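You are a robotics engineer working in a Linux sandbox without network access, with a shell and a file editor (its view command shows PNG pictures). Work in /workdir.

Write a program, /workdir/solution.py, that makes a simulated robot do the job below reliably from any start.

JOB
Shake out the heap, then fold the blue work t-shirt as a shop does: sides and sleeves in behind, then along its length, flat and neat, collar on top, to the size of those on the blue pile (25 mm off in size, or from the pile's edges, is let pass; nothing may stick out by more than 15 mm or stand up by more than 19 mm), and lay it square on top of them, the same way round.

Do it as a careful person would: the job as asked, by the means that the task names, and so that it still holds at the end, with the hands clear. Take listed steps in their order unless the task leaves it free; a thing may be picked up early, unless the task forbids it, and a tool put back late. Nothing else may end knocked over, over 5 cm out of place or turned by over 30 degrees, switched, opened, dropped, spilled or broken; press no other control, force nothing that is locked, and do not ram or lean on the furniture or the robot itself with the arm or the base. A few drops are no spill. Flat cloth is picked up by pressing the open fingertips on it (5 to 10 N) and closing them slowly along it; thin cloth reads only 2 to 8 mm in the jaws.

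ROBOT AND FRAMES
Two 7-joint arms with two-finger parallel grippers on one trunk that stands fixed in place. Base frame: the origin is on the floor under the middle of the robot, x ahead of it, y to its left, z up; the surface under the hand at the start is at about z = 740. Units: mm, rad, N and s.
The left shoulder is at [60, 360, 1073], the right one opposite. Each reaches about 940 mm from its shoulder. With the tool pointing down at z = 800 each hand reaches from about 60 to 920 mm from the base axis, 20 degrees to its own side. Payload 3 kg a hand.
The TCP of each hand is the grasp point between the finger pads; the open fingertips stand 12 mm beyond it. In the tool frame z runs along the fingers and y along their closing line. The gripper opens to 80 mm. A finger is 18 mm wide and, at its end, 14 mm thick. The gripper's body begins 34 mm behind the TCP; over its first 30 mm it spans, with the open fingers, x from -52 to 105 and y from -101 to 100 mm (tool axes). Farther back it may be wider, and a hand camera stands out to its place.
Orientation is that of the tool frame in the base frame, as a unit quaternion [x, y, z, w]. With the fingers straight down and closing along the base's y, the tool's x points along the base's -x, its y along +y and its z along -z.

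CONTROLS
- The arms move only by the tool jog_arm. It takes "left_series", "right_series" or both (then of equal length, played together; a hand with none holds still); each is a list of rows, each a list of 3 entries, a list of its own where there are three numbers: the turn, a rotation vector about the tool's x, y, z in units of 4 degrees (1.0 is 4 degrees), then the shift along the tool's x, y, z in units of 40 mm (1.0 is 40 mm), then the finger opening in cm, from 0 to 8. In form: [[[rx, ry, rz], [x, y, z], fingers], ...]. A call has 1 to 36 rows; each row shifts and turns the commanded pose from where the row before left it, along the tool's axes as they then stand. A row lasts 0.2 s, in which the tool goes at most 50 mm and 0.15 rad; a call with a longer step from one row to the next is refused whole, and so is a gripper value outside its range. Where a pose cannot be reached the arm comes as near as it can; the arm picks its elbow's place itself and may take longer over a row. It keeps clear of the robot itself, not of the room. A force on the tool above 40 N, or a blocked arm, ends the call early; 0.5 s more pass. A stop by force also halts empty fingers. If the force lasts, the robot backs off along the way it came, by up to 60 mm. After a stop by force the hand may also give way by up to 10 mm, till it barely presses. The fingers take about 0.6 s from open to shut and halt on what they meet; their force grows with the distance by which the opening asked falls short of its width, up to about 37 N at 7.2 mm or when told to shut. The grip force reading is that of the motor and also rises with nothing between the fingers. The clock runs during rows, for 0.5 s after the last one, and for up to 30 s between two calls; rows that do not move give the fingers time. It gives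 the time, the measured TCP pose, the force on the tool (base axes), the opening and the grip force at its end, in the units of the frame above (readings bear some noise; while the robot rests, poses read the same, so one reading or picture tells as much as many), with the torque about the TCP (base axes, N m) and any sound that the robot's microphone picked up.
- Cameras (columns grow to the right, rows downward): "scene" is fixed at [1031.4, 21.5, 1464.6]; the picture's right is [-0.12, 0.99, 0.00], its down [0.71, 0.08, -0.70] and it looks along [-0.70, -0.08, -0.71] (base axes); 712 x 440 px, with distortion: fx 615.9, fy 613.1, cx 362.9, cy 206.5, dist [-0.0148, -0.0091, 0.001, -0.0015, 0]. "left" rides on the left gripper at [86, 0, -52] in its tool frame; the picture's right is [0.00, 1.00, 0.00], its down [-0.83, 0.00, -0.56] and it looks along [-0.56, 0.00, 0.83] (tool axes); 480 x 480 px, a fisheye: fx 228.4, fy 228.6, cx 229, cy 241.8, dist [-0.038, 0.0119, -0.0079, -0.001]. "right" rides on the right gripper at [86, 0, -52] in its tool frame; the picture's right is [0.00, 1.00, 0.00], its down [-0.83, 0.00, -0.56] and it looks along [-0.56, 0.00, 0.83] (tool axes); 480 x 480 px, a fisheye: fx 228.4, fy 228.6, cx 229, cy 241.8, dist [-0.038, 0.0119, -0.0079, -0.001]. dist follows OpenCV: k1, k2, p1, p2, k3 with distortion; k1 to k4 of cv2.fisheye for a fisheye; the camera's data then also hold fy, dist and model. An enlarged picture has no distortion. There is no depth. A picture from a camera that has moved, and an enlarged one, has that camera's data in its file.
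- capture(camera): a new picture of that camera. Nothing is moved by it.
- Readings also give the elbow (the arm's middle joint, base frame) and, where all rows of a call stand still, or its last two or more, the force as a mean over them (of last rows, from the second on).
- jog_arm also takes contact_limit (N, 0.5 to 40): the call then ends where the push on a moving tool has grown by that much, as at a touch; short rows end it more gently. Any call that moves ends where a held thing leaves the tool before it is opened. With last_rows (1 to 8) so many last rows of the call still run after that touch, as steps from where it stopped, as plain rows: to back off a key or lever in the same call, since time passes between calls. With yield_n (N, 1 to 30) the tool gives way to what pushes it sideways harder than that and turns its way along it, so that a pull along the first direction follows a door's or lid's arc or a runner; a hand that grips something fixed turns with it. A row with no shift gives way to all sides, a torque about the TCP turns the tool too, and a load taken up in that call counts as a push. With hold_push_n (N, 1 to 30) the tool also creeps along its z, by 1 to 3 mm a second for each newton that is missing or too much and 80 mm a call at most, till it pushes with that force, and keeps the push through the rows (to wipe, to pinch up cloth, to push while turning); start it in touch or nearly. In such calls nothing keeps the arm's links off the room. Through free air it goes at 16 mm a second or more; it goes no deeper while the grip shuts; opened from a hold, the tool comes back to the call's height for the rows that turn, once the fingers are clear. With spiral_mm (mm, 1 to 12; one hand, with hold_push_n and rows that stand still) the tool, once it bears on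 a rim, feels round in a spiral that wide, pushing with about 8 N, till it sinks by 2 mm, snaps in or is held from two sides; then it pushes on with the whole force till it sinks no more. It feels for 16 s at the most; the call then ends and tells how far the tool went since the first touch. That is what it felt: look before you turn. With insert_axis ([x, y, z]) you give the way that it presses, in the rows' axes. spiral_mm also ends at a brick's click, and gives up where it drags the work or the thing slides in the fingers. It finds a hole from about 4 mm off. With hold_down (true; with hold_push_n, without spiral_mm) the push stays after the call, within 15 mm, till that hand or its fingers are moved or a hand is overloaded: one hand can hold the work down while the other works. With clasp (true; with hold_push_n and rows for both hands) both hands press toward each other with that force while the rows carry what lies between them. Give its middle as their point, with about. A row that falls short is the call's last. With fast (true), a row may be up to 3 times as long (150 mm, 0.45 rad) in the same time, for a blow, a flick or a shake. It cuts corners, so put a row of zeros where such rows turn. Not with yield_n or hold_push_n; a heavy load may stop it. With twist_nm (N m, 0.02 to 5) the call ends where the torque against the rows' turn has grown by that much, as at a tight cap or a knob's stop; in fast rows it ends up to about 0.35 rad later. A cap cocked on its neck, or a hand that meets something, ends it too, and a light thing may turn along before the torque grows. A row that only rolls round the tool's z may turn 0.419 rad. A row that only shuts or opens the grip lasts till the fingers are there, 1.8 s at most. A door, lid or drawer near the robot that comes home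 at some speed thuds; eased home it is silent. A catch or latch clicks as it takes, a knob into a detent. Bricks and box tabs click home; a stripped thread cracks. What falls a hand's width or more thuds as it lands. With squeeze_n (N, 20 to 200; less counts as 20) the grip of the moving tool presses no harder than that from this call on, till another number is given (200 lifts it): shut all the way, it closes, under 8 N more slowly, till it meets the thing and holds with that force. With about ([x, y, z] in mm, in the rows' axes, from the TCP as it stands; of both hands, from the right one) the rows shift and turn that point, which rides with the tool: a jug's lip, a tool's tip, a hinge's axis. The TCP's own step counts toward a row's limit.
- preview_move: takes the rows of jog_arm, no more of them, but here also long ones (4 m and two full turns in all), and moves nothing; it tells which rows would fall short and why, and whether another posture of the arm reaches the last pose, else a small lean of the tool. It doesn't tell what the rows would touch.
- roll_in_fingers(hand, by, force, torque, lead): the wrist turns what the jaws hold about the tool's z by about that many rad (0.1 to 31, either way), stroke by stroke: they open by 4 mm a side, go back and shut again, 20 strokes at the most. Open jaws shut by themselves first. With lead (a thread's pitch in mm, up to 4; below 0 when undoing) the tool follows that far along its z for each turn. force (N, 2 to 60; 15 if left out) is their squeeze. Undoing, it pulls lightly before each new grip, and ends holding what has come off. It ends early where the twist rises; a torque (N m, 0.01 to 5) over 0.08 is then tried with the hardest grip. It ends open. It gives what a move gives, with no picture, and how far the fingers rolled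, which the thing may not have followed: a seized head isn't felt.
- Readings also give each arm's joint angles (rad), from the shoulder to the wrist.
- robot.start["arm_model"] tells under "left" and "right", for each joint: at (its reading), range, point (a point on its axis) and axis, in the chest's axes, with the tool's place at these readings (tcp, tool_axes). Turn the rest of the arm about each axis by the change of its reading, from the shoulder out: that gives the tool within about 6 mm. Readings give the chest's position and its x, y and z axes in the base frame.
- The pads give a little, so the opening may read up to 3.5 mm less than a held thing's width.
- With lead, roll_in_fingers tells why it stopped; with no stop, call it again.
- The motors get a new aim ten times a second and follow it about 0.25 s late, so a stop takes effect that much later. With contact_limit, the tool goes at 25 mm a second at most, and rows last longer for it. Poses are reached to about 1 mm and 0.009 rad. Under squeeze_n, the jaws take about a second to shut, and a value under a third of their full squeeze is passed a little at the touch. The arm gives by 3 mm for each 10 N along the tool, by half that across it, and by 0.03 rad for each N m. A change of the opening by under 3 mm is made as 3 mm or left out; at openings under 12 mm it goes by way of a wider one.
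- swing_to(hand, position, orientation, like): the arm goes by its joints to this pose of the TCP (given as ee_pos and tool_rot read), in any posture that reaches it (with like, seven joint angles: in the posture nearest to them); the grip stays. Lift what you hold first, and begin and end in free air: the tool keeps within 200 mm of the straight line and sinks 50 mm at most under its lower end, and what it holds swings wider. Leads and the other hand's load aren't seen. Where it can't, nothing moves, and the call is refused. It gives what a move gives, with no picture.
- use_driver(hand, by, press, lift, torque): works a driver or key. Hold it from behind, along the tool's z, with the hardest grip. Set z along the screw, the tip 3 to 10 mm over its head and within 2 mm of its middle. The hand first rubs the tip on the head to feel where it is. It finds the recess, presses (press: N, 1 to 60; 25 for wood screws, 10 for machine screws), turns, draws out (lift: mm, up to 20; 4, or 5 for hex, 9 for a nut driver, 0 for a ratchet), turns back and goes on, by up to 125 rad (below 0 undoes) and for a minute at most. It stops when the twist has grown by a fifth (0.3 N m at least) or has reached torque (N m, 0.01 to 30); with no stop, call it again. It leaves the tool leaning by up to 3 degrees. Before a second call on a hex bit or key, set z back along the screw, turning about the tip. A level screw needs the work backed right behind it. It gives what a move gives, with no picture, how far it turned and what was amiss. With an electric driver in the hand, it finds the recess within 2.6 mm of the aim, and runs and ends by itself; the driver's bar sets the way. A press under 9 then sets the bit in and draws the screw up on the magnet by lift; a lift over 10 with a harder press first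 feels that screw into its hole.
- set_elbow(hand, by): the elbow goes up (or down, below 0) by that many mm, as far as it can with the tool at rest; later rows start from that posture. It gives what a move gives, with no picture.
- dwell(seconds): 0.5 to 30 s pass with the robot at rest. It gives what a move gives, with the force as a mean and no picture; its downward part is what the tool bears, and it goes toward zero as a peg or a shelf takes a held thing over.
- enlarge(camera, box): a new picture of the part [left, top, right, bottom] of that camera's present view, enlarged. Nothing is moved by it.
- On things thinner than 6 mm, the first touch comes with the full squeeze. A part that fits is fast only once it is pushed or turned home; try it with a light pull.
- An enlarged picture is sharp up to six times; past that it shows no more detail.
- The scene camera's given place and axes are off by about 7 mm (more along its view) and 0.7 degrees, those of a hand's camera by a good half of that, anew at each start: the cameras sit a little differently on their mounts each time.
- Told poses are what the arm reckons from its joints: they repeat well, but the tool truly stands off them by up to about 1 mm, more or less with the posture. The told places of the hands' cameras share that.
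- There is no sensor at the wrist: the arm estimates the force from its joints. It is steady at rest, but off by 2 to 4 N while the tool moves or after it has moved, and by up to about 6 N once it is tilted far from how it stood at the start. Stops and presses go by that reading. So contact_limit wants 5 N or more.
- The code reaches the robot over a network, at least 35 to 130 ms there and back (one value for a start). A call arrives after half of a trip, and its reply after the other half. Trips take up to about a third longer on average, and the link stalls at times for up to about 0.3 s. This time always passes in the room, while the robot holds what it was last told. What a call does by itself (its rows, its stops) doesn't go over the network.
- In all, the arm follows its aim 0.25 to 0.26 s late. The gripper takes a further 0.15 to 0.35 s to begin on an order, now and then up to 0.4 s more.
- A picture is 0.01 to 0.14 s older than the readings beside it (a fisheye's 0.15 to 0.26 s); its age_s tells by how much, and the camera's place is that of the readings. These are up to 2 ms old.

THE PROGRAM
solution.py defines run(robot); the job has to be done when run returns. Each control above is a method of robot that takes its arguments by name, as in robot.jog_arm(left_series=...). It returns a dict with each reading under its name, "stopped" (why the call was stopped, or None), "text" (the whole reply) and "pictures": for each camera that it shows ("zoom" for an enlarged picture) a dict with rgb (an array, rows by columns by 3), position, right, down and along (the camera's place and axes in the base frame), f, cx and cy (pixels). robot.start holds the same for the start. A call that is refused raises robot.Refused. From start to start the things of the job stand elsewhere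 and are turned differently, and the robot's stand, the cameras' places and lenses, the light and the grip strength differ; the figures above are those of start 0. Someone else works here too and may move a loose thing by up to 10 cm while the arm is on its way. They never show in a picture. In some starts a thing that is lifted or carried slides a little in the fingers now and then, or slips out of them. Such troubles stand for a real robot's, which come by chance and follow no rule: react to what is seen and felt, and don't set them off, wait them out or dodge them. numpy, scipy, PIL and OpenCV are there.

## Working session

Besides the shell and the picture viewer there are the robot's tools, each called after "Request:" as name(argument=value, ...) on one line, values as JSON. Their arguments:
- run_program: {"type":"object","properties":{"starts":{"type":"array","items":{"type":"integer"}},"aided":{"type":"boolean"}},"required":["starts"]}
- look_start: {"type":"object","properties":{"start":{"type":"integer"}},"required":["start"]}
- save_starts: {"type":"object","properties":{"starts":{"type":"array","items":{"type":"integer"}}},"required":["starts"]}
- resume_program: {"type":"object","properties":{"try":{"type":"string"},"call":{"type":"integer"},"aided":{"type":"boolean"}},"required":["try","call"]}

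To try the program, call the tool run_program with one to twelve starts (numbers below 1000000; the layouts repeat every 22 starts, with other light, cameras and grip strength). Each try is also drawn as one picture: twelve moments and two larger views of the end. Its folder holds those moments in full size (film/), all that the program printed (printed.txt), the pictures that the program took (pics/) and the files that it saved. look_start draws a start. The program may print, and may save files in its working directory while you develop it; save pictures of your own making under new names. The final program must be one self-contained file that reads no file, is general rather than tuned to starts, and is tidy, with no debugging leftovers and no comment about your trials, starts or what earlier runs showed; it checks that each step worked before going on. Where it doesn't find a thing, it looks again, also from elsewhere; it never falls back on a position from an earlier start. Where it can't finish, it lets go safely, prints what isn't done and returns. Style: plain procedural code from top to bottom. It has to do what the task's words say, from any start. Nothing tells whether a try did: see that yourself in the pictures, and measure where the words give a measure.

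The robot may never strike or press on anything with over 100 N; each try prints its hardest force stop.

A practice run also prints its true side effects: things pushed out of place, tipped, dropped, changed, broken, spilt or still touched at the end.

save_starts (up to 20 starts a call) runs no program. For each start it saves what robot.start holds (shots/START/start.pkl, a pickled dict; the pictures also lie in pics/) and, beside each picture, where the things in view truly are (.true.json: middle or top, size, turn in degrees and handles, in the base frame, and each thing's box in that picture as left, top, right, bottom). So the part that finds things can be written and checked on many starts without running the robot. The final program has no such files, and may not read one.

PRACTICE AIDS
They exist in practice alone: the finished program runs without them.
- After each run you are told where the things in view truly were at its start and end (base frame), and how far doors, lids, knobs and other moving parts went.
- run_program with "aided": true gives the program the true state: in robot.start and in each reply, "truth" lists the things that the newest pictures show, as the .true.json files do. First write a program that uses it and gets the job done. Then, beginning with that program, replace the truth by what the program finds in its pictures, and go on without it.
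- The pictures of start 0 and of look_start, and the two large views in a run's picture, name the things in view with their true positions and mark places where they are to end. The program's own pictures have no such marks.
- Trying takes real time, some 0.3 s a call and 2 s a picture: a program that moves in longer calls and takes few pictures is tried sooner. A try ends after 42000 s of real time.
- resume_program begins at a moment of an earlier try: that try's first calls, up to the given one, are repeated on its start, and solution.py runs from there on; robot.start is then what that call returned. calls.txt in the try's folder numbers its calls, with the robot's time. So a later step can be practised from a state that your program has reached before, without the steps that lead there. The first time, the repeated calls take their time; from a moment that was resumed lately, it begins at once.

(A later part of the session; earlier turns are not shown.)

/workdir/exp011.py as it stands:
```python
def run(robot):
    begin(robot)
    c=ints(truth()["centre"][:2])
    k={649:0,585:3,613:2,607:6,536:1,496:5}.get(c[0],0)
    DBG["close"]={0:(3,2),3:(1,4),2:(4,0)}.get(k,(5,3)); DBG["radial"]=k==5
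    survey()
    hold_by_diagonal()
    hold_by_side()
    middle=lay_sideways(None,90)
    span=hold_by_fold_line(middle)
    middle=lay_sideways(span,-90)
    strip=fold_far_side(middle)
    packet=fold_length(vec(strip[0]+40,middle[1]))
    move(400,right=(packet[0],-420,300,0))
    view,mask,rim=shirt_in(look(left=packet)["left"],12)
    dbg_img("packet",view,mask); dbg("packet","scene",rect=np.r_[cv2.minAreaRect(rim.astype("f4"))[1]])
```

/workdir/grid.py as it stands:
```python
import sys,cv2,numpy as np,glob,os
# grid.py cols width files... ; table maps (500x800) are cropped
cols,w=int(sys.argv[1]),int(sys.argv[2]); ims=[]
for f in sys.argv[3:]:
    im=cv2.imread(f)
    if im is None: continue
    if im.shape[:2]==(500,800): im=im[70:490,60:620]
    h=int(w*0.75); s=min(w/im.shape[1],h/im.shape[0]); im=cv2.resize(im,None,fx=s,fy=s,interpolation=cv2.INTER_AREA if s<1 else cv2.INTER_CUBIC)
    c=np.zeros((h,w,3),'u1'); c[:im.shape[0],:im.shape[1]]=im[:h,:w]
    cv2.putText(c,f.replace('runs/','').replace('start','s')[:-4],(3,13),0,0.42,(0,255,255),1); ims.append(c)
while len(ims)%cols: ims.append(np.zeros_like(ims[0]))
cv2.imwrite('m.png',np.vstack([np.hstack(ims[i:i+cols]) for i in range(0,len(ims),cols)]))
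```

Request:
resume_program(try="011_start3", call=66, aided=true)

```text
start 3: the program ran to its end; ended at 214 s after 38 calls; force stops 2, the hardest at 48 N; side effects: tee pile was pushed out of place; tee board was pushed out of place; picture: runs/016_start3/film.png
truly, at the start (base frame, mm): blue work t-shirt middle [585.0, 31.0, 784.0], its own corners (two of the hem, then the upper outer ends) [[567.0, 124.0, 744.0], [605.0, 22.0, 742.0], [449.0, 98.0, 752.0], [638.0, 105.0, 741.0]], the middle of its top edge [564.0, -83.0, 744.0], 12% lying open
truly, at the end (base frame, mm): blue work t-shirt middle [556.0, -404.0, 801.0], its own corners (two of the hem, then the upper outer ends) [[730.0, -399.0, 773.0], [695.0, -461.0, 791.0], [533.0, -398.0, 792.0], [569.0, -289.0, 802.0]], the middle of its top edge [716.0, -411.0, 797.0], 24% lying open; folded blue t-shirt middle [518.0, -380.0, 777.0], turned -102.0 degrees; folded blue t-shirt middle [547.0, -315.0, 757.0], turned -97.0 degrees; shirt board middle [540.0, -287.0, 744.0], turned -93.0 degrees
```

```bash
cd /workdir && cut -c1-250 runs/016_start3/log.txt; python3 hm.py runs/016_start3/views_pile.pkl; cp m.png m2.png; python3 grid.py 2 560 runs/016_start3/d*.png; python3 -c "
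import cv2,numpy as np
a=cv2.imread('m.png');b=cv2.imread('m2.png');b=cv2.resize(b,(a.shape[1],b.shape[0]*a.shape[1]//b.shape[1]));cv2.imwrite('m.png',np.vstack([a,b]))"
```

```text
   jog t=156.2 rows=8 | l [500, 198, 1052] err=[0, -2, 0] 0.4deg F=[2, 1, -1] w=80.0 q=[0.3, -0.2, 0.1, 2.4, 0.0, 1.0, 0.3] | r [508, -919, 772] err=[2, 0, 0] 0.4deg F=[1, 2, -1] w=79.7 q=[1.7, -1.3, -2.3, 1.2, -0.8, 1.2, -2.1] 
   jog t=157.2 rows=2 | r [508, -919, 755] err=[2, 0, 0] 0.5deg F=[0, 0, 0] w=79.7 q=[1.7, -1.3, -2.3, 1.2, -0.8, 1.1, -2.1] 
   jog t=161.1 rows=17 | r [531, -455, 755] err=[1, -1, 0] 0.4deg F=[1, -1, 0] w=79.7 q=[1.8, -0.9, -2.2, 2.3, -1.1, 0.6, -1.1] 
   jog t=162.5 rows=4 | r [529, -479, 903] err=[0, 0, 1] 0.3deg F=[2, 1, 0] w=79.7 q=[1.4, -0.7, -1.7, 2.4, -0.7, 0.8, -1.3] 
   jog t=166.1 rows=0 | r [634, -285, 1052] err=[0, 0, 0] 0.0deg F=[-1, 0, 0] w=79.7 q=[0.1, 0.2, 0.0, 1.8, 0.0, 1.3, 0.1] 
   jog t=167.3 rows=3 | r [634, -284, 1052] err=[0, 1, 0] 0.4deg F=[0, 2, 1] w=79.7 q=[0.1, 0.2, 0.0, 1.8, 0.0, 1.3, 0.1] 
[([533.0, -288.0, 777.0], -92.0), ([550.0, -288.0, 757.0], -94.0)] [([540.0, -284.0, 744.0], -93.0)]
   jog t=169.1 rows=6 | r [620, -99, 953] err=[0, 1, 1] 0.2deg F=[1, 1, 0] w=79.7 q=[0.2, 0.4, 0.3, 1.9, -0.1, 0.9, -1.1] | l [620, 178, 952] err=[0, -2, 0] 0.3deg F=[-2, 1, 0] w=80.0 q=[0.3, 0.3, 0.1, 2.0, -0.0, 0.8, -1.2] 
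   jog t=170.5 rows=3 | l [668, 149, 774] err=[0, -1, 0] 0.4deg F=[1, 0, -4] w=64.0 q=[0.2, 0.8, 0.1, 1.6, 0.0, 0.9, -1.3] | r [662, -57, 776] err=[0, 1, 1] 0.4deg F=[0, 1, -1] w=63.7 q=[0.2, 0.9, 0.3, 1.5, -0.2, 0.9, -1.1] 
   jog t=171.6 rows=2 | l [668, 148, 761] err=[0, -2, 1] 0.4deg F=[1, 1, 1] w=64.0 q=[0.2, 0.8, 0.1, 1.6, 0.0, 0.9, -1.3] | r [663, -57, 761] err=[1, 1, 1] 0.3deg F=[-2, 1, -2] w=63.7 q=[0.2, 0.9, 0.3, 1.5, -0.2, 0.9, -1.1] 
   jog t=175.0 rows=0 | l [668, 148, 759] err=[0, -2, -1] 0.5deg F=[1, 1, 5] w=15.4 q=[0.3, 0.8, 0.1, 1.6, 0.0, 0.9, -1.3] | r [662, -54, 759] err=[0, 4, -1] 0.4deg F=[0, 0, 4] w=12.8 q=[0.2, 0.9, 0.3, 1.5, -0.2, 0.9, -1.1] !! stopped in row 5 (right
   jog t=178.1 rows=0 | l [667, 147, 760] err=[0, -1, 0] 0.4deg F=[-1, 0, 9] w=10.2 q=[0.2, 0.8, 0.1, 1.6, 0.0, 0.9, -1.3] | r [662, -54, 758] err=[-1, 0, -2] 0.2deg F=[-3, 0, 11] w=7.7 q=[0.2, 0.9, 0.3, 1.5, -0.2, 0.9, -1.0] 
[pinched] t=178.1 wall=188 own [[705, 107, 753], [696, 13, 757], [529, 47, 745], [548, 157, 753]] neck [690, 78, 779] top 800.0 open 0.23
   jog t=181.5 rows=14 | l [416, 148, 1134] err=[-2, -2, -8] 0.6deg F=[1, -1, -1] w=9.9 q=[0.4, -0.4, 0.2, 2.4, 0.1, 1.2, -1.1] | r [411, -58, 1137] err=[0, 0, -5] 0.2deg F=[0, 2, -1] w=7.7 q=[0.3, -0.3, 0.4, 2.2, 0.1, 1.2, -0.9] 
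[hang] t=181.5 wall=251 own [[447, 94, 1134], [441, 10, 1141], [410, 44, 983], [415, 153, 992]] neck [427, 78, 1161] top 1179.0 open 0.07
   jog t=184.4 rows=11 | l [355, -180, 1132] err=[0, -3, -10] 0.4deg F=[0, 2, -2] w=9.9 q=[0.6, 0.2, 0.5, 1.7, -0.1, 1.3, -0.5] | r [347, -385, 1136] err=[0, 0, -6] 0.3deg F=[2, 1, 0] w=7.7 q=[0.1, -0.9, -0.1, 2.6, -0.1, 1.4, -1.5] 
[over] t=184.4 wall=301 own [[385, -234, 1132], [378, -318, 1140], [346, -284, 982], [352, -174, 987]] neck [365, -250, 1159] top 1179.0 open 0.07
   jog t=189.9 rows=24 | l [668, -189, 809] err=[0, 0, -2] 0.1deg F=[-4, 0, 10] w=10.2 q=[0.5, 1.2, 0.4, 1.0, -0.2, 0.8, -0.9] | r [660, -397, 807] err=[-1, 0, -4] 0.2deg F=[-1, 1, 4] w=7.7 q=[0.1, 0.7, -0.2, 1.8, 0.1, 1.0, -1.7] 
[down] t=189.9 wall=422 own [[701, -236, 819], [690, -326, 814], [534, -292, 796], [548, -182, 804]] neck [681, -257, 840] top 856.0 open 0.21
   jog t=192.9 rows=3 | l [668, -189, 808] err=[1, 0, -3] 0.2deg F=[-2, 0, 6] w=30.1 q=[0.5, 1.2, 0.4, 1.0, -0.2, 0.8, -0.9] | r [660, -397, 807] err=[0, 0, -4] 0.3deg F=[-1, 1, 5] w=29.4 q=[0.1, 0.7, -0.2, 1.8, 0.1, 1.0, -1.7] 
   jog t=194.3 rows=3 | l [712, -190, 892] err=[0, 0, -9] 0.6deg F=[0, -1, -2] w=30.1 q=[0.5, 1.1, 0.4, 1.0, -0.2, 0.7, -0.9] | r [704, -399, 896] err=[-1, -1, -5] 0.2deg F=[0, 1, 0] w=29.4 q=[0.1, 0.6, -0.2, 1.6, 0.1, 1.2, -1.6] 
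   jog t=196.5 rows=7 | l [498, 249, 1076] err=[-2, -1, -6] 0.6deg F=[0, -1, -3] w=30.1 q=[-0.1, -0.3, 0.2, 2.4, 0.4, 1.0, -0.1] 
   jog t=198.7 rows=8 | r [592, -178, 986] err=[-1, 0, -6] 0.2deg F=[1, 2, -2] w=80.0 q=[0.5, 0.2, -0.2, 1.9, 0.1, 1.2, 0.2] 
   jog t=199.9 rows=3 | r [592, -288, 986] err=[0, 0, -6] 0.2deg F=[1, 1, -1] w=80.0 q=[0.4, 0.2, -0.3, 2.0, 0.1, 1.1, 0.1] 
   jog t=201.1 rows=3 | r [593, -398, 987] err=[0, 0, -5] 0.0deg F=[0, 1, 0] w=80.0 q=[0.3, 0.2, -0.4, 2.0, 0.1, 1.1, -0.1] 
   jog t=202.6 rows=4 | r [682, -288, 986] err=[-1, 0, -6] 0.2deg F=[0, 1, 0] w=80.0 q=[0.4, 0.5, -0.4, 1.6, 0.2, 1.3, 0.0] 
   jog t=204.1 rows=4 | r [522, -289, 986] err=[-1, -1, -6] 0.1deg F=[1, 0, -1] w=80.0 q=[0.5, -0.0, -0.3, 2.3, 0.0, 1.1, 0.1] 
[([534.0, -288.0, 777.0], -92.0), ([550.0, -288.0, 757.0], -94.0)] [([540.0, -284.0, 744.0], -93.0)]
   jog t=206.5 rows=8 | r [548, -85, 766] err=[-1, 0, -6] 0.2deg F=[1, 1, 0] w=80.0 q=[0.7, 0.7, -0.1, 1.8, -0.4, 1.0, -0.6] 
   jog t=207.5 rows=2 | r [549, -85, 755] err=[-1, 0, -3] 0.1deg F=[-1, 1, 5] w=80.0 q=[0.7, 0.8, -0.1, 1.8, -0.4, 1.0, -0.6] 
   jog t=208.5 rows=17 | r [548, -108, 755] err=[23, 450, -3] 0.1deg F=[-1, -1, 2] w=80.0 q=[0.7, 0.7, -0.1, 1.9, -0.5, 1.0, -0.6] !! stopped in row 3 (right hand): the force on the tool passed its limit at 48 N (the readings are from after the stop)
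   jog t=209.4 rows=10 | r [546, -115, 755] err=[19, 409, -167] 0.1deg F=[-1, 1, 0] w=80.0 q=[0.7, 0.7, -0.1, 1.9, -0.5, 0.9, -0.6] !! stopped in row 2 (right hand): the force on the tool passed its limit at 40 N (the readings are from after the stop
   jog t=211.7 rows=9 | r [606, -728, 1052] err=[2, -1, 0] 0.3deg F=[0, 0, -1] w=80.0 q=[-0.1, 0.5, -0.5, 1.4, 0.1, 1.4, -0.7] 
[end] t=211.7 wall=578 own [[730, -399, 773], [695, -461, 791], [533, -398, 792], [569, -289, 802]] neck [716, -411, 797] top 831.0 open 0.24
   jog t=213.8 rows=6 | r [471, -498, 852] err=[2, -1, 0] 0.3deg F=[0, 1, 1] w=80.0 q=[0.5, 0.1, -0.8, 2.7, -0.1, 0.2, 0.9] 
```

View /workdir/m.png

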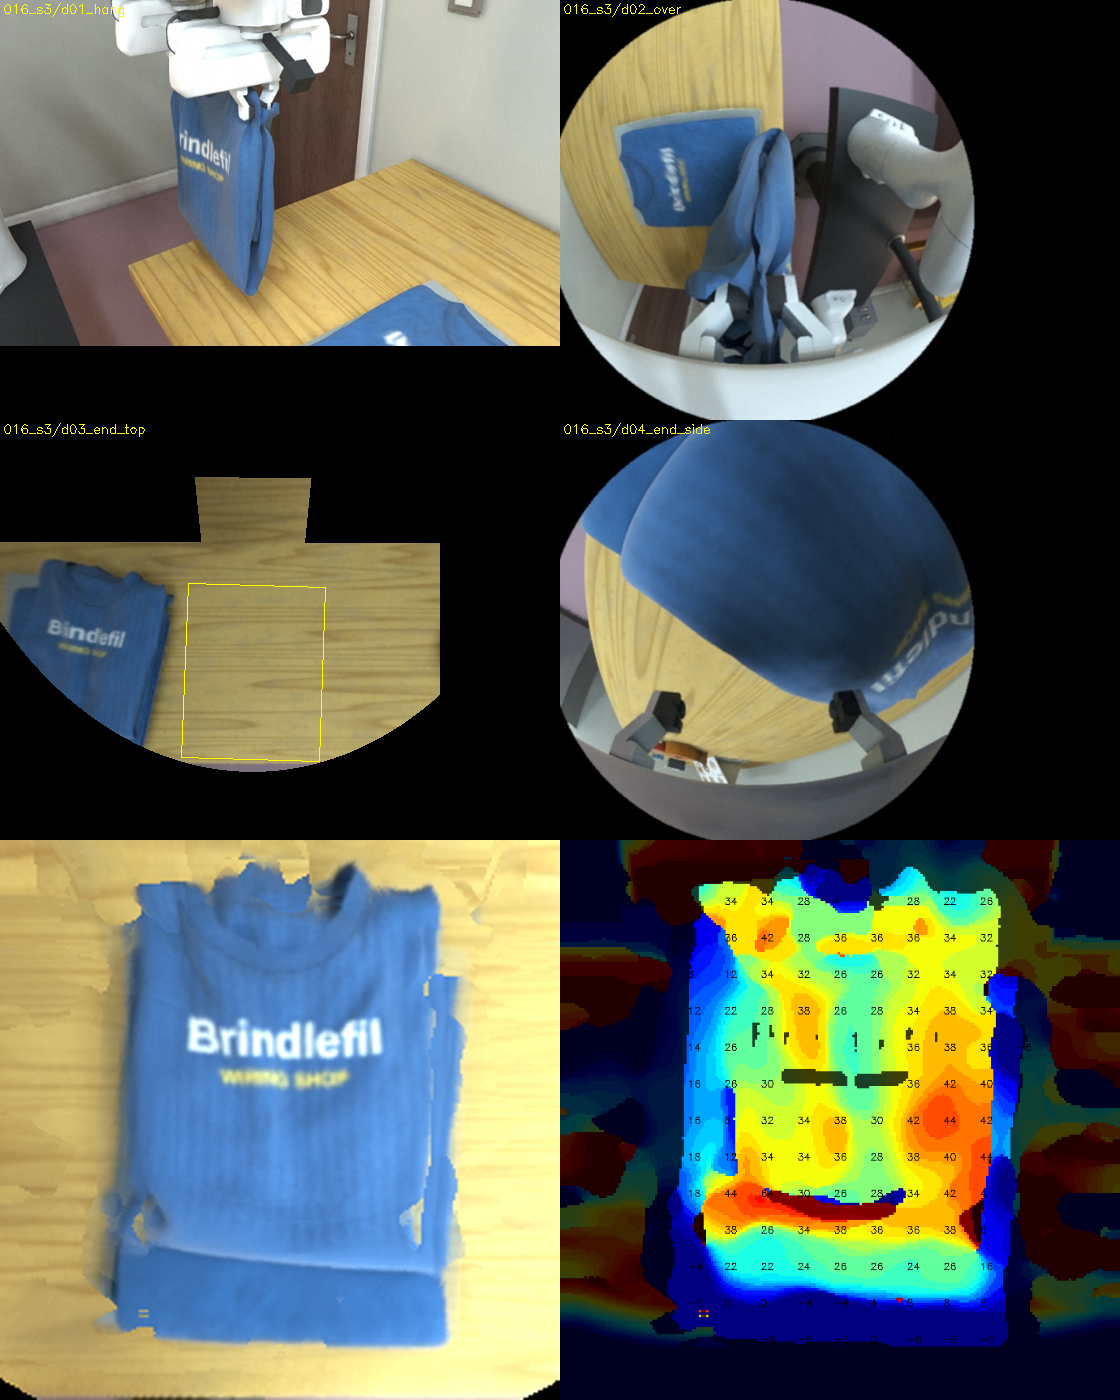

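```bash
cd /workdir && grep -h '!!' runs/011_start*/log.txt | sed 's/.*!!/!!/' | cut -c1-400; echo; grep -H -B1 'passed its limit' runs/009_start*/log.txt | cut -c1-420; echo; grep -n -A12 'def lay' exp009.py old/src009/*.py | head -80; grep -h survey runs/009_start*/log.txt | cut -c1-100
```

```text
!! right hand out of reach, approached as far as the arm can: row 11 (row 11: the arm would meet the other arm; short by 31.0 mm and 0.017 rad)

runs/009_start0/log.txt-[pinched] t=94.3 wall=1151 own [[806, -389, 756], [580, -461, 758], [377, 32, 738], [677, -32, 749]] neck [728, 161, 742] top 791.0 open 0.61
runs/009_start0/log.txt:   jog t=96.4 rows=11 | l [544, -10, 878] err=[-140.2, 4.2, 112.5] 0.5deg F=[1, 1, 0] w=3.1 q=[1.7, 1.0, -1.2, 1.9] | r [562, -450, 755] err=[44.1, -0.8, -11.1] 2.3deg F=[-1, 0, 2] w=3.1 q=[0.0, 0.5, -0.2, 2.3] stopped in row 8 (right hand): the force on the tool passed its limit at 52 N (the readings are from after the stop); the commanded pose is now the measured one
--
runs/009_start1/log.txt-[hemhold] t=93.6 wall=1129 own [[708, -457, 1505], [713, 32, 1466], [733, 6, 936], [743, -456, 991]] neck [719, -254, 857] top 1510.0 open 0.09
runs/009_start1/log.txt:   jog t=95.5 rows=3 | l [816, 8, 1389] err=[-14.3, -1.5, 8.8] 3.0deg F=[-4, 0, -4] w=3.7 q=[0.9, 0.9, -1.1, 0.6] | r [817, -427, 1397] err=[-13.3, 1.4, 16.6] 2.2deg F=[1, 3, -2] w=4.7 q=[-0.9, 0.3, 0.9, 1.4] stopped in row 3 (right hand): the force on the tool passed its limit at 218 N (the readings are from after the stop); the commanded pose is now the measured one
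--
runs/009_start5/log.txt-[hemhold] t=115.3 wall=1298 own [[705, -350, 1403], [708, 146, 1392], [737, 159, 874], [731, -320, 866]] neck [716, -75, 760] top 1409.0 open 0.09
runs/009_start5/log.txt:   jog t=116.9 rows=3 | l [814, 130, 1384] err=[-16.2, -3.3, 4.5] 3.3deg F=[-2, -3, -5] w=4.1 q=[-1.9, -1.2, 1.3, 1.2] | r [819, -323, 1382] err=[-10.6, 2.1, 1.5] 0.9deg F=[0, 5, -4] w=4.1 q=[-2.0, -1.1, 1.4, 1.5] stopped in row 3 (right hand): the force on the tool passed its limit at 235 N (the readings are from after the stop); the commanded pose is now the measured one

[survey] t=2.3 wall=3 near=384.0 left=176.0 pile=[602.25, -715.75] pile_left=-539.0 own [[631, 84, 7
[survey] t=1.6 wall=2 near=240.0 left=182.0 pile=[464.6099853515625, -772.6099853515625] pile_left=-
[survey] t=2.5 wall=3 near=338.0 left=226.0 pile=[555.2999877929688, -732.030029296875] pile_left=-5
[survey] t=1.8 wall=2 near=284.0 left=236.0 pile=[497.79998779296875, -730.7899780273438] pile_left=
[survey] t=2.6 wall=3 near=238.0 left=392.6 pile=[456.6400146484375, -666.0700073242188] pile_left=-
[survey] t=2.5 wall=3 near=340.0 left=202.8 pile=[542.0900268554688, -780.8300170898438] pile_left=-
```

```bash
cd /workdir && python3 - <<'EOF'
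import cv2,numpy as np,pickle
ims=[]
for s in (0,1,3,4,5,8):
    d=pickle.load(open(f'shots/{s}/start.pkl','rb'))
    ims.append(np.hstack([d['pictures'][h]['rgb'][200:440,:,::-1] for h in ('left','right')])[::-1,::-1])
cv2.imwrite('m.png',np.vstack([np.hstack(ims[i:i+2]) for i in (0,2,4)]))
EOF
```

```text
(no output)
```

View /workdir/m.png

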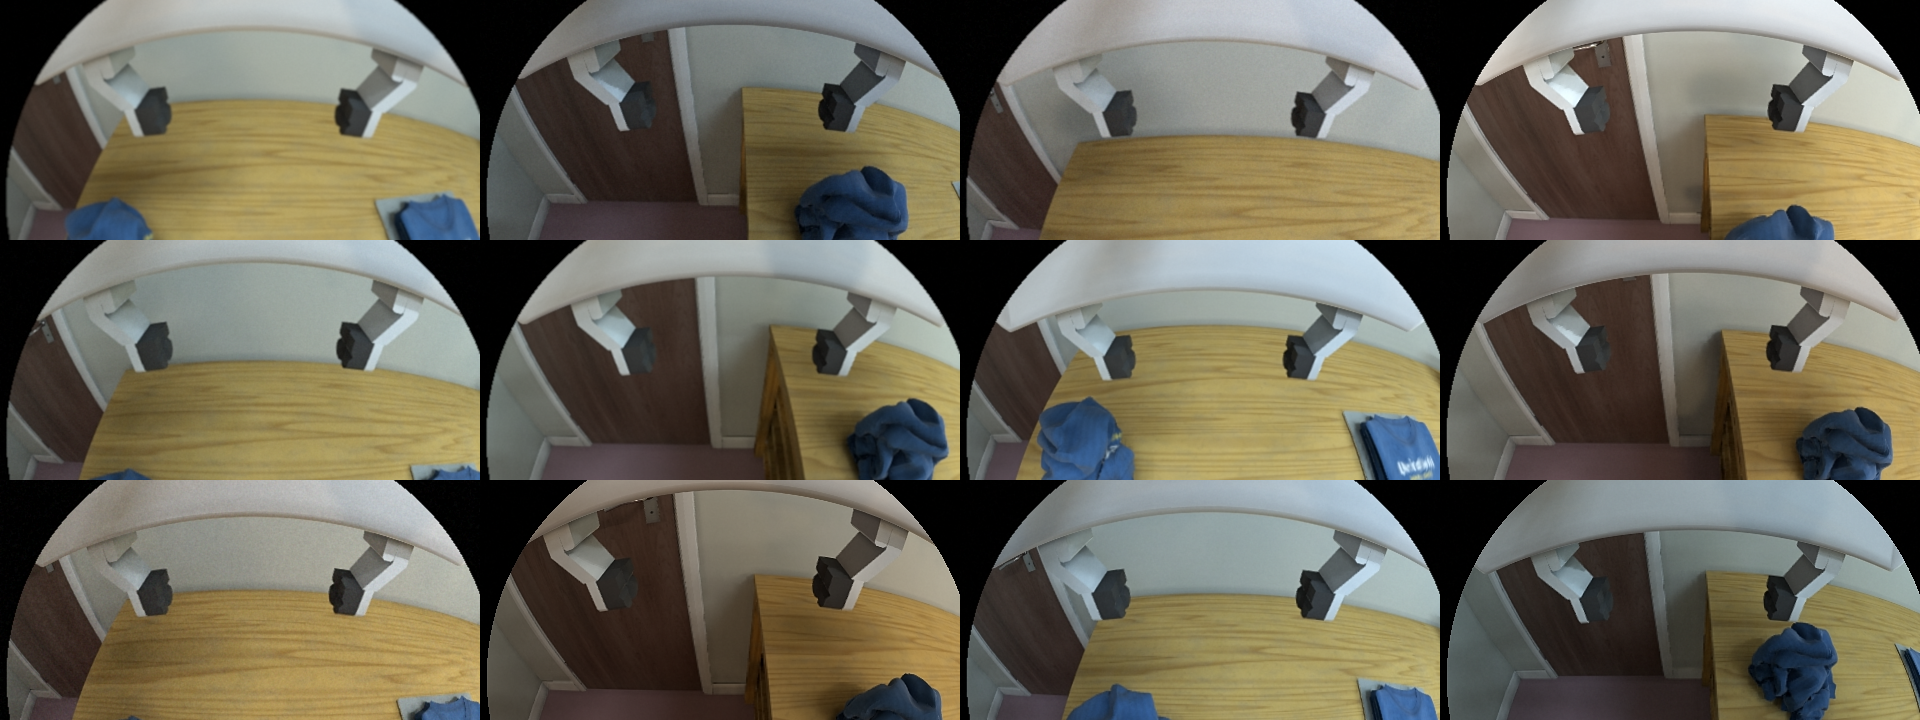

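```bash
cd /workdir && ls && wc -l src/*.py xh.py exp.py exp011.py && cat src/a_core.py
```

```text
__pycache__
build.sh
exp.py
exp009.py
exp011.py
fake.py
geo.py
grid.py
hm.py
kin.py
lib0.py
m.png
m2.png
montage.py
old
pics
runs
shots
solution.py
src
start0
t1.py
t2.py
t3.py
t4.py
xh.py
  286 src/a_core.py
   83 src/b_survey.py
  126 src/c_unfold.py
   77 src/d_fold.py
   32 src/z_dbg.py
   34 xh.py
   35 exp.py
   16 exp011.py
  689 total
import cv2
import numpy as np
from scipy import ndimage, optimize
from scipy.spatial.transform import Rotation

HANDS = ("left", "right")
SHOULDER = {"left": np.array([60.0, 360.0, 1073.0]), "right": np.array([60.0, -360.0, 1073.0])}
TABLE = 740.0
TIP = 12.0                                  # the fingertips stand this far beyond the TCP
MAP_X, MAP_Y, CELL = 1150.0, 500.0, 2.0     # far left corner and cell of the table map
MAP_SHAPE = (500, 800)

state = {}


class Setback(Exception):
    """A step did not work out."""


def vec(*values):
    return np.array(values, float)


def unit(v):
    return np.asarray(v, float) / np.linalg.norm(v)


def heading(v):
    return float(np.degrees(np.arctan2(v[1], v[0])))


def turned(v, degrees):
    c, s = np.cos(np.radians(degrees)), np.sin(np.radians(degrees))
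    return np.asarray(v, float) @ np.array([[c, s], [-s, c]])


def near_angle(angle, wanted, period=360.0):
    return (angle - wanted + period / 2) % period - period / 2 + wanted


# ---------------------------------------------------------------- motion
# A hand's goal is (x, y, height of the fingertips over the table, yaw, pitch, opening, roll).
# At yaw 0 the camera is on the robot's side of the fingers and they close along y; a positive
# pitch points the fingers away from the camera, a positive roll to its left.

def tool_pose(hand, goal):
    """The TCP's pose for a goal; the tool leans outward or inward as far as the arm's reach asks."""
    x, y, height, yaw, pitch, _, roll = (*goal, 0, 0)[:7]
    tilt = np.r_[turned(np.radians([pitch, roll]), yaw), 0]
    position = vec(x, y, TABLE + TIP + height)
    offset = position - SHOULDER[hand]
    outward = unit(offset * [1, 1, 0])
    leans = np.radians(np.arange(-50, 100, 0.25))
    total = leans + tilt @ outward
    wrist = np.hypot(np.hypot(*offset[:2]) - 207 * np.sin(total) - 88 * np.cos(total),
                     offset[2] + 207 * np.cos(total) - 88 * np.sin(total))
    lean = leans[np.argmin(np.abs(leans) + 0.1 * np.abs(wrist - np.clip(wrist, 250, 695)))]
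    upright = Rotation.from_euler("z", yaw, degrees=True) * Rotation.from_quat([0, 1, 0, 0])
    return position, Rotation.from_rotvec(np.cross(tilt + lean * outward, [0, 0, 1])) * upright


def measured(hand):
    reply = state["reply"]
    return np.array(reply[hand + "_ee_pos"], float), Rotation.from_quat(reply[hand + "_tool_rot"])


def width(hand):
    return state["reply"][hand + "_grip_width"]


def place(hand):
    return state["goal"][hand][:3].copy()


def take_up(hand):
    """Goes on from where the hand really is."""
    position, orientation = state["pose"][hand] = measured(hand)
    goal = state["goal"][hand]
    goal[:3] = position - [0, 0, TABLE + TIP]
    twist = (orientation * tool_pose(hand, goal)[1].inv()).as_rotvec(degrees=True)[2]
    goal[3] += twist


def begin(robot):
    state.update(robot=robot, reply=robot.start, pose={}, goal={})
    for hand in HANDS:
        state["goal"][hand] = vec(0, 0, 0, 0, 0, width(hand) if width(hand) > 22 else 0, 0)
        take_up(hand)


def play(paths, **options):
    """Runs each hand through its list of (goal, position, orientation), one to a row."""
    for first in range(0, len(next(iter(paths.values()))), 36):
        series = {}
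        for hand, path in paths.items():
            rows = series[hand + "_series"] = []
            for goal, position, orientation in path[first:first + 36]:
                back = state["pose"][hand][1].inv()
                rows.append([((back * orientation).as_rotvec(degrees=True) / 4).tolist(),
                             (back.apply(position - state["pose"][hand][0]) / 40).tolist(), float(goal[5]) / 10])
                state["pose"][hand], state["goal"][hand] = (position, orientation), goal.copy()
        state["reply"] = state["robot"].jog_arm(**series, **options)
        dbg_reply(paths)
        astray = any(np.linalg.norm(measured(h)[0] - state["pose"][h][0]) > 16
                     or (measured(h)[1].inv() * state["pose"][h][1]).magnitude() > 0.07 for h in paths)
        if astray or state["reply"]["stopped"] or "out of reach" in state["reply"]["text"]:
            for hand in paths:
                take_up(hand)
            return False
    return True


def leg(starts, ends, speed):
    """The rows that take the hands together from one goal to the next; the speed is in mm a second."""
    slip = {h: (starts[h][2] * tool_pose(h, starts[h][0])[1].inv()).as_rotvec() for h in ends}

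    def at(hand, t):
        goal = starts[hand][0] + t * (ends[hand] - starts[hand][0])
        position, orientation = tool_pose(hand, goal)
        return goal, position, Rotation.from_rotvec((1 - t) * slip[hand]) * orientation

    times = np.linspace(0, 1, 41)
    effort = np.full(40, 1e-6)
    for hand in ends:
        _, positions, orientations = zip(*(at(hand, t) for t in times))
        orientations = Rotation.concatenate(orientations)
        effort = np.maximum.reduce([effort, np.linalg.norm(np.diff(positions, axis=0), axis=1) / (0.2 * speed),
                                    (orientations[:-1].inv() * orientations[1:]).magnitude() / 0.27])
    total = np.r_[0, np.cumsum(effort)]
    count = max(1, int(np.ceil(total[-1] - 0.01)))
    return {h: [at(h, t) for t in np.interp(np.arange(1, count + 1) / count * total[-1], total, times)] for h in ends}


def route(speed, rest=0, after=None, **goals):
    """Rows through each hand's list of goals; what a goal leaves out or gives as None stays as it is."""
    goals = {h: g if isinstance(g, list) else [g] for h, g in goals.items()}
    paths = after or {h: [] for h in goals}
    for k in range(max(len(g) for g in goals.values())):
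        starts = {h: paths[h][-1] if paths[h] else (state["goal"][h], *state["pose"][h]) for h in goals}
        ends = {}
        for hand, goal in goals.items():
            given = tuple(goal[min(k, len(goal) - 1)]) + (None,) * 7
            ends[hand] = vec(*(old if new is None else new for old, new in zip(starts[hand][0], given)))
        for hand, rows in leg(starts, ends, speed).items():
            paths[hand] += rows
    return {h: path + path[-1:] * rest for h, path in paths.items()}


def move(speed, rest=0, **goals):
    return play(route(speed, rest, **goals), fast=True)


def work_fingers(hands, opening, rows, rest):
    """Brings the fingers to the opening over so many rows and lets them settle."""
    paths = {}
    for hand in hands:
        goal, (position, orientation) = state["goal"][hand], state["pose"][hand]
        steps = list(np.linspace(goal[5], opening, rows + 1)[1:]) + [opening] * rest
        paths[hand] = [(np.r_[goal[:5], w, goal[6]], position + [0, 0, 0.1 * ((len(steps) - k - 1) % 2)], orientation)
                       for k, w in enumerate(steps)]
    return play(paths)


def pinch(opening=50.0, thickness=2.0, above=70.0, **spots):
    """Presses the open fingertips on the cloth at each hand's (xy, yaw) and closes them."""
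    for hand, (xy, yaw) in spots.items():
        along = tool_pose(hand, (*xy, 0, yaw, 0))[1].apply([0, 0, 1])
        spots[hand] = (xy - TIP * along[:2], yaw, -TIP * (1 + along[2]) + 9 * np.hypot(*along[:2]))
    move(500, **{h: [(*xy, thickness + above, yaw, 0, opening, 0), (*xy, thickness + low + 20)]
                 for h, (xy, yaw, low) in spots.items()})
    goals = {}
    for hand, (xy, yaw, low) in spots.items():
        touch = vec(*xy, thickness + low) - np.clip(measured(hand)[0] - state["pose"][hand][0], -3, 3)
        goals[hand] = [touch + [0, 0, 4], touch - [0, 0, 3]]
    play(route(60, **goals))
    work_fingers(spots, 0.0, *DBG["close"])
    dbg("pinched")
    return all(width(h) > 0.5 for h in spots)


def let_go(opening=30.0, rise=90.0, **slides):
    """Opens the fingers a little and draws them off the cloth, first sideways and then up."""
    work_fingers(slides, opening, 1, 2)
    move(300, **{h: [place(h) + [*slide, 4], place(h) + [*slide, rise]] for h, slide in slides.items()})


def untwist(hand, goal):
    """Swings a free hand to a goal if its arm has wound itself up about the shoulder."""
    angles = state["reply"][hand + "_joint angles"]
    if abs(angles[0] - angles[2]) < 2.0:
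        return
    position, orientation = tool_pose(hand, goal)
    turn = -np.radians(heading(position - SHOULDER[hand]))
    try:
        state["reply"] = state["robot"].swing_to(
            hand=hand, position=position.tolist(), orientation=orientation.as_quat().tolist(),
            like=[0.7 * turn, 0.3, 0.3 * turn, 1.8, 0.0, 1.0, float(turn + np.radians(goal[3]))])
    except state["robot"].Refused as refusal:
        return dbg("swing refused " + str(refusal))
    state["goal"][hand][3:5] = goal[3:5]
    take_up(hand)
    dbg_reply({hand: []})


# ---------------------------------------------------------------- pictures

def capture(camera):
    return state["robot"].capture(camera=camera)["pictures"][camera]


def sample(picture, points):
    """A hand camera's colours at a grid of points, and which of them it sees clear of the fingers."""
    d = (np.asarray(points) - picture["position"]).astype(np.float32)
    x, y, z = (d @ np.asarray(picture[axis], np.float32) for axis in ("right", "down", "along"))
    k = [float(c) for c in picture["dist"]]
    r = np.hypot(x, y) + 1e-6
    t = np.arctan2(r, z)
    t2 = t * t
    scale = t * (1 + t2 * (k[0] + t2 * (k[1] + t2 * (k[2] + t2 * k[3])))) / r
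    u = picture["cx"] + picture["f"] * scale * x
    v = picture["cy"] + picture["fy"] * scale * y
    rows, columns = picture["rgb"].shape[:2]
    seen = (t < 1.0) & (u >= 0) & (v >= 0) & (u <= columns - 1) & (v <= rows - 1)
    seen &= y < z * np.where(np.abs(x) < 0.27 * z, 0.5, 0.25)
    rgb = cv2.remap(picture["rgb"], u.astype(np.float32), v.astype(np.float32), cv2.INTER_LINEAR)
    rgb[~seen] = 0
    return rgb, seen


def map_xy():
    rows, columns = np.indices(MAP_SHAPE, dtype=np.float32)
    return np.stack([MAP_X - CELL * rows, MAP_Y - CELL * columns], -1)


XY = map_xy()


def from_above(picture, height):
    """The picture laid onto the plane that high over the table."""
    return sample(picture, np.concatenate([XY, np.full(MAP_SHAPE + (1,), TABLE + height, np.float32)], -1))


def look(height=350.0, **spots):
    """Holds each hand's camera over its spot and takes a picture."""
    goals = {h: (xy[0] + 95, xy[1], height, 0, -12, 80, 0) for h, xy in spots.items()}
    for hand, goal in goals.items():
        untwist(hand, goal)
    move(500, rest=2, **goals)
    pictures = {hand: capture(hand) for hand in spots}
    dbg_keep(pictures)
    return pictures


def blueness(rgb):
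    soft = cv2.GaussianBlur(rgb.astype(np.float32), (0, 0), 0.8)
    return (soft[..., 2] - soft[..., 0]) / (soft[..., 2] + soft[..., 0] + 12)


def tidy(mask, size=3):
    return ndimage.binary_fill_holes(cv2.morphologyEx(mask.astype(np.uint8), cv2.MORPH_OPEN, np.ones((size, size))))


def largest(mask):
    count, labels, stats, _ = cv2.connectedComponentsWithStats(mask.astype(np.uint8), connectivity=4)
    if count < 2:
        return np.zeros(mask.shape, bool)
    return labels == 1 + np.argmax(stats[1:, cv2.CC_STAT_AREA])


def shirt_in(picture, height=4.0):
    """A view from above, the cells that show the shirt, and the points of its rim that are in plain view."""
    view, seen = from_above(picture, height)
    seen &= XY[..., 1] > state["pile_left"]
    mask = largest(tidy((blueness(view) > 0.15) & seen))
    if mask.sum() < 500:
        raise Setback("the shirt is not in view")
    rim = max(cv2.findContours(mask.astype(np.uint8), cv2.RETR_EXTERNAL, cv2.CHAIN_APPROX_NONE)[0], key=len)[:, 0]
    rim = rim[cv2.erode(seen.astype(np.uint8), np.ones((7, 7)))[rim[:, 1], rim[:, 0]] > 0]
    return view, mask, XY[rim[:, 1], rim[:, 0]].astype(float)


def tip_of(points, scores, depth=45.0):
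    """The end of a patch of cloth that scores best, and the way that it points."""
    end = points[scores > scores.max() - 4].mean(0)
    near = points[np.linalg.norm(points - end, axis=1) < depth]
    return end, unit(end - near.mean(0))
```

```bash
cd /workdir && cat src/b_survey.py
```

```text
# ---------------------------------------------------------------- the table and the pile

def wood_mask(view, spot):
    """The cells that have the colour of the table top at the spot."""
    soft = cv2.GaussianBlur(view.astype(np.float32), (0, 0), 1.5)
    tone = (soft[..., 1] - soft[..., 2]) / (soft[..., 1] + soft[..., 2] + 12)
    here = np.linalg.norm(XY - spot, axis=-1) < 60
    return tidy((tone > 0.6 * np.median(tone[here])) & (soft[..., 1] > 0.45 * np.median(soft[here][:, 1])), 5)


def survey():
    """Finds the table's near and left edges, and the pile."""
    pictures = look(390, left=(400, 120), right=(450, -680))
    view, seen = from_above(pictures["right"], 45)
    pile = largest(tidy((blueness(view) > 0.2) & seen & (XY[..., 1] < -400)))
    state["pile_xy"] = XY[pile].mean(0).astype(float)
    state["pile_left"] = float(XY[pile][:, 1].max() + 25)
    bare = vec(state["pile_xy"][0] - 60, state["pile_left"] + 120)
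    wood = largest(wood_mask(from_above(pictures["right"], 0)[0], bare))
    columns = np.nonzero((XY[0, :, 1] < -250) & (XY[0, :, 1] > -900) & wood.any(0))[0]
    state["near"] = float(np.percentile([XY[wood[:, c], c, 0].min() for c in columns], 30))
    view = from_above(pictures["left"], 0)[0]
    wood = largest(wood_mask(view, vec(bare[0], -290)) | (blueness(view) > 0.2))
    rows = np.nonzero((abs(XY[:, 0, 0] - state["near"] - 190) < 170) & wood.any(1))[0]
    state["left"] = float(np.percentile([XY[r, wood[r], 1].max() for r in rows], 30))
    dbg_img("table", view, wood); dbg("survey", near=state["near"], left=state["left"], pile=state["pile_xy"], pile_left=state["pile_left"])


# ---------------------------------------------------------------- the shirt's shape

# One side of the flat shirt, from the collar to the side seam: (out from the middle, up from the hem).
SIDE = np.array([(74, 665), (94, 649), (205, 610), (290, 567), (362, 510), (278, 396), (230, 405), (230, 300)], float)
HALF_BODY, LENGTH = 230.0, 665.0


def side_points(sign):
    lengths = np.r_[0, np.cumsum(np.linalg.norm(np.diff(SIDE, axis=0), axis=1))]
    along = np.arange(0, lengths[-1], 10.0)
    return np.stack([sign * np.interp(along, lengths, SIDE[:, 0]), np.interp(along, lengths, SIDE[:, 1])], -1)


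def on_table(fit, points):
    """Where points of the flat shirt lie; a fit is the middle of the hem and the heading of the collar."""
    return fit[:2] + turned(points, fit[2] - 90)


def fit_side(rim, sign, expected, spread=50):
    """Lays the shoulder and sleeve over the rim; sign is 1 for the side to the right, looking to the collar.

    Gives the fit and its mean miss in mm."""
    blank = np.ones(MAP_SHAPE, np.uint8)
    blank[np.round((MAP_X - rim[:, 0]) / CELL).astype(int), np.round((MAP_Y - rim[:, 1]) / CELL).astype(int)] = 0
    distance = CELL * cv2.distanceTransform(blank, cv2.DIST_L2, 5)

    def misses(points):
        cells = [(MAP_X - points[..., 0]) / CELL, (MAP_Y - points[..., 1]) / CELL]
        return np.minimum(ndimage.map_coordinates(distance, cells, order=1, cval=30), 30)

    model, armpit = side_points(sign), SIDE[6] * [sign, 1]
    trials = []
    for angle in np.arange(expected - spread, expected + spread + 1, 3.0):
        origins = rim[::3] - turned(armpit, angle - 90)
        scores = misses(origins[:, None] + turned(model, angle - 90)).mean(1)
        trials.append((scores.min(), *origins[np.argmin(scores)], angle))
    centre = model.mean(0)

    def as_fit(p):
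        return np.r_[p[:2] - turned(centre, p[2] - 90), p[2]]

    first = np.array(min(trials)[1:])
    first[:2] = on_table(first, centre)
    best = optimize.minimize(lambda p: misses(on_table(as_fit(p), model)).mean(), first, method="Nelder-Mead",
                             options={"initial_simplex": first + np.vstack([np.zeros(3), np.diag([5, 5, 2])]),
                                      "xatol": 0.2, "fatol": 0.02})
    return as_fit(best.x), float(best.fun)


def fit_line(points):
    """A point on the straight edge that most of the points lie on, and its direction."""
    dx, dy, x, y = cv2.fitLine(points.astype(np.float32), cv2.DIST_HUBER, 3, 0.01, 0.01).ravel()
    return vec(x, y), vec(dx, dy)
```

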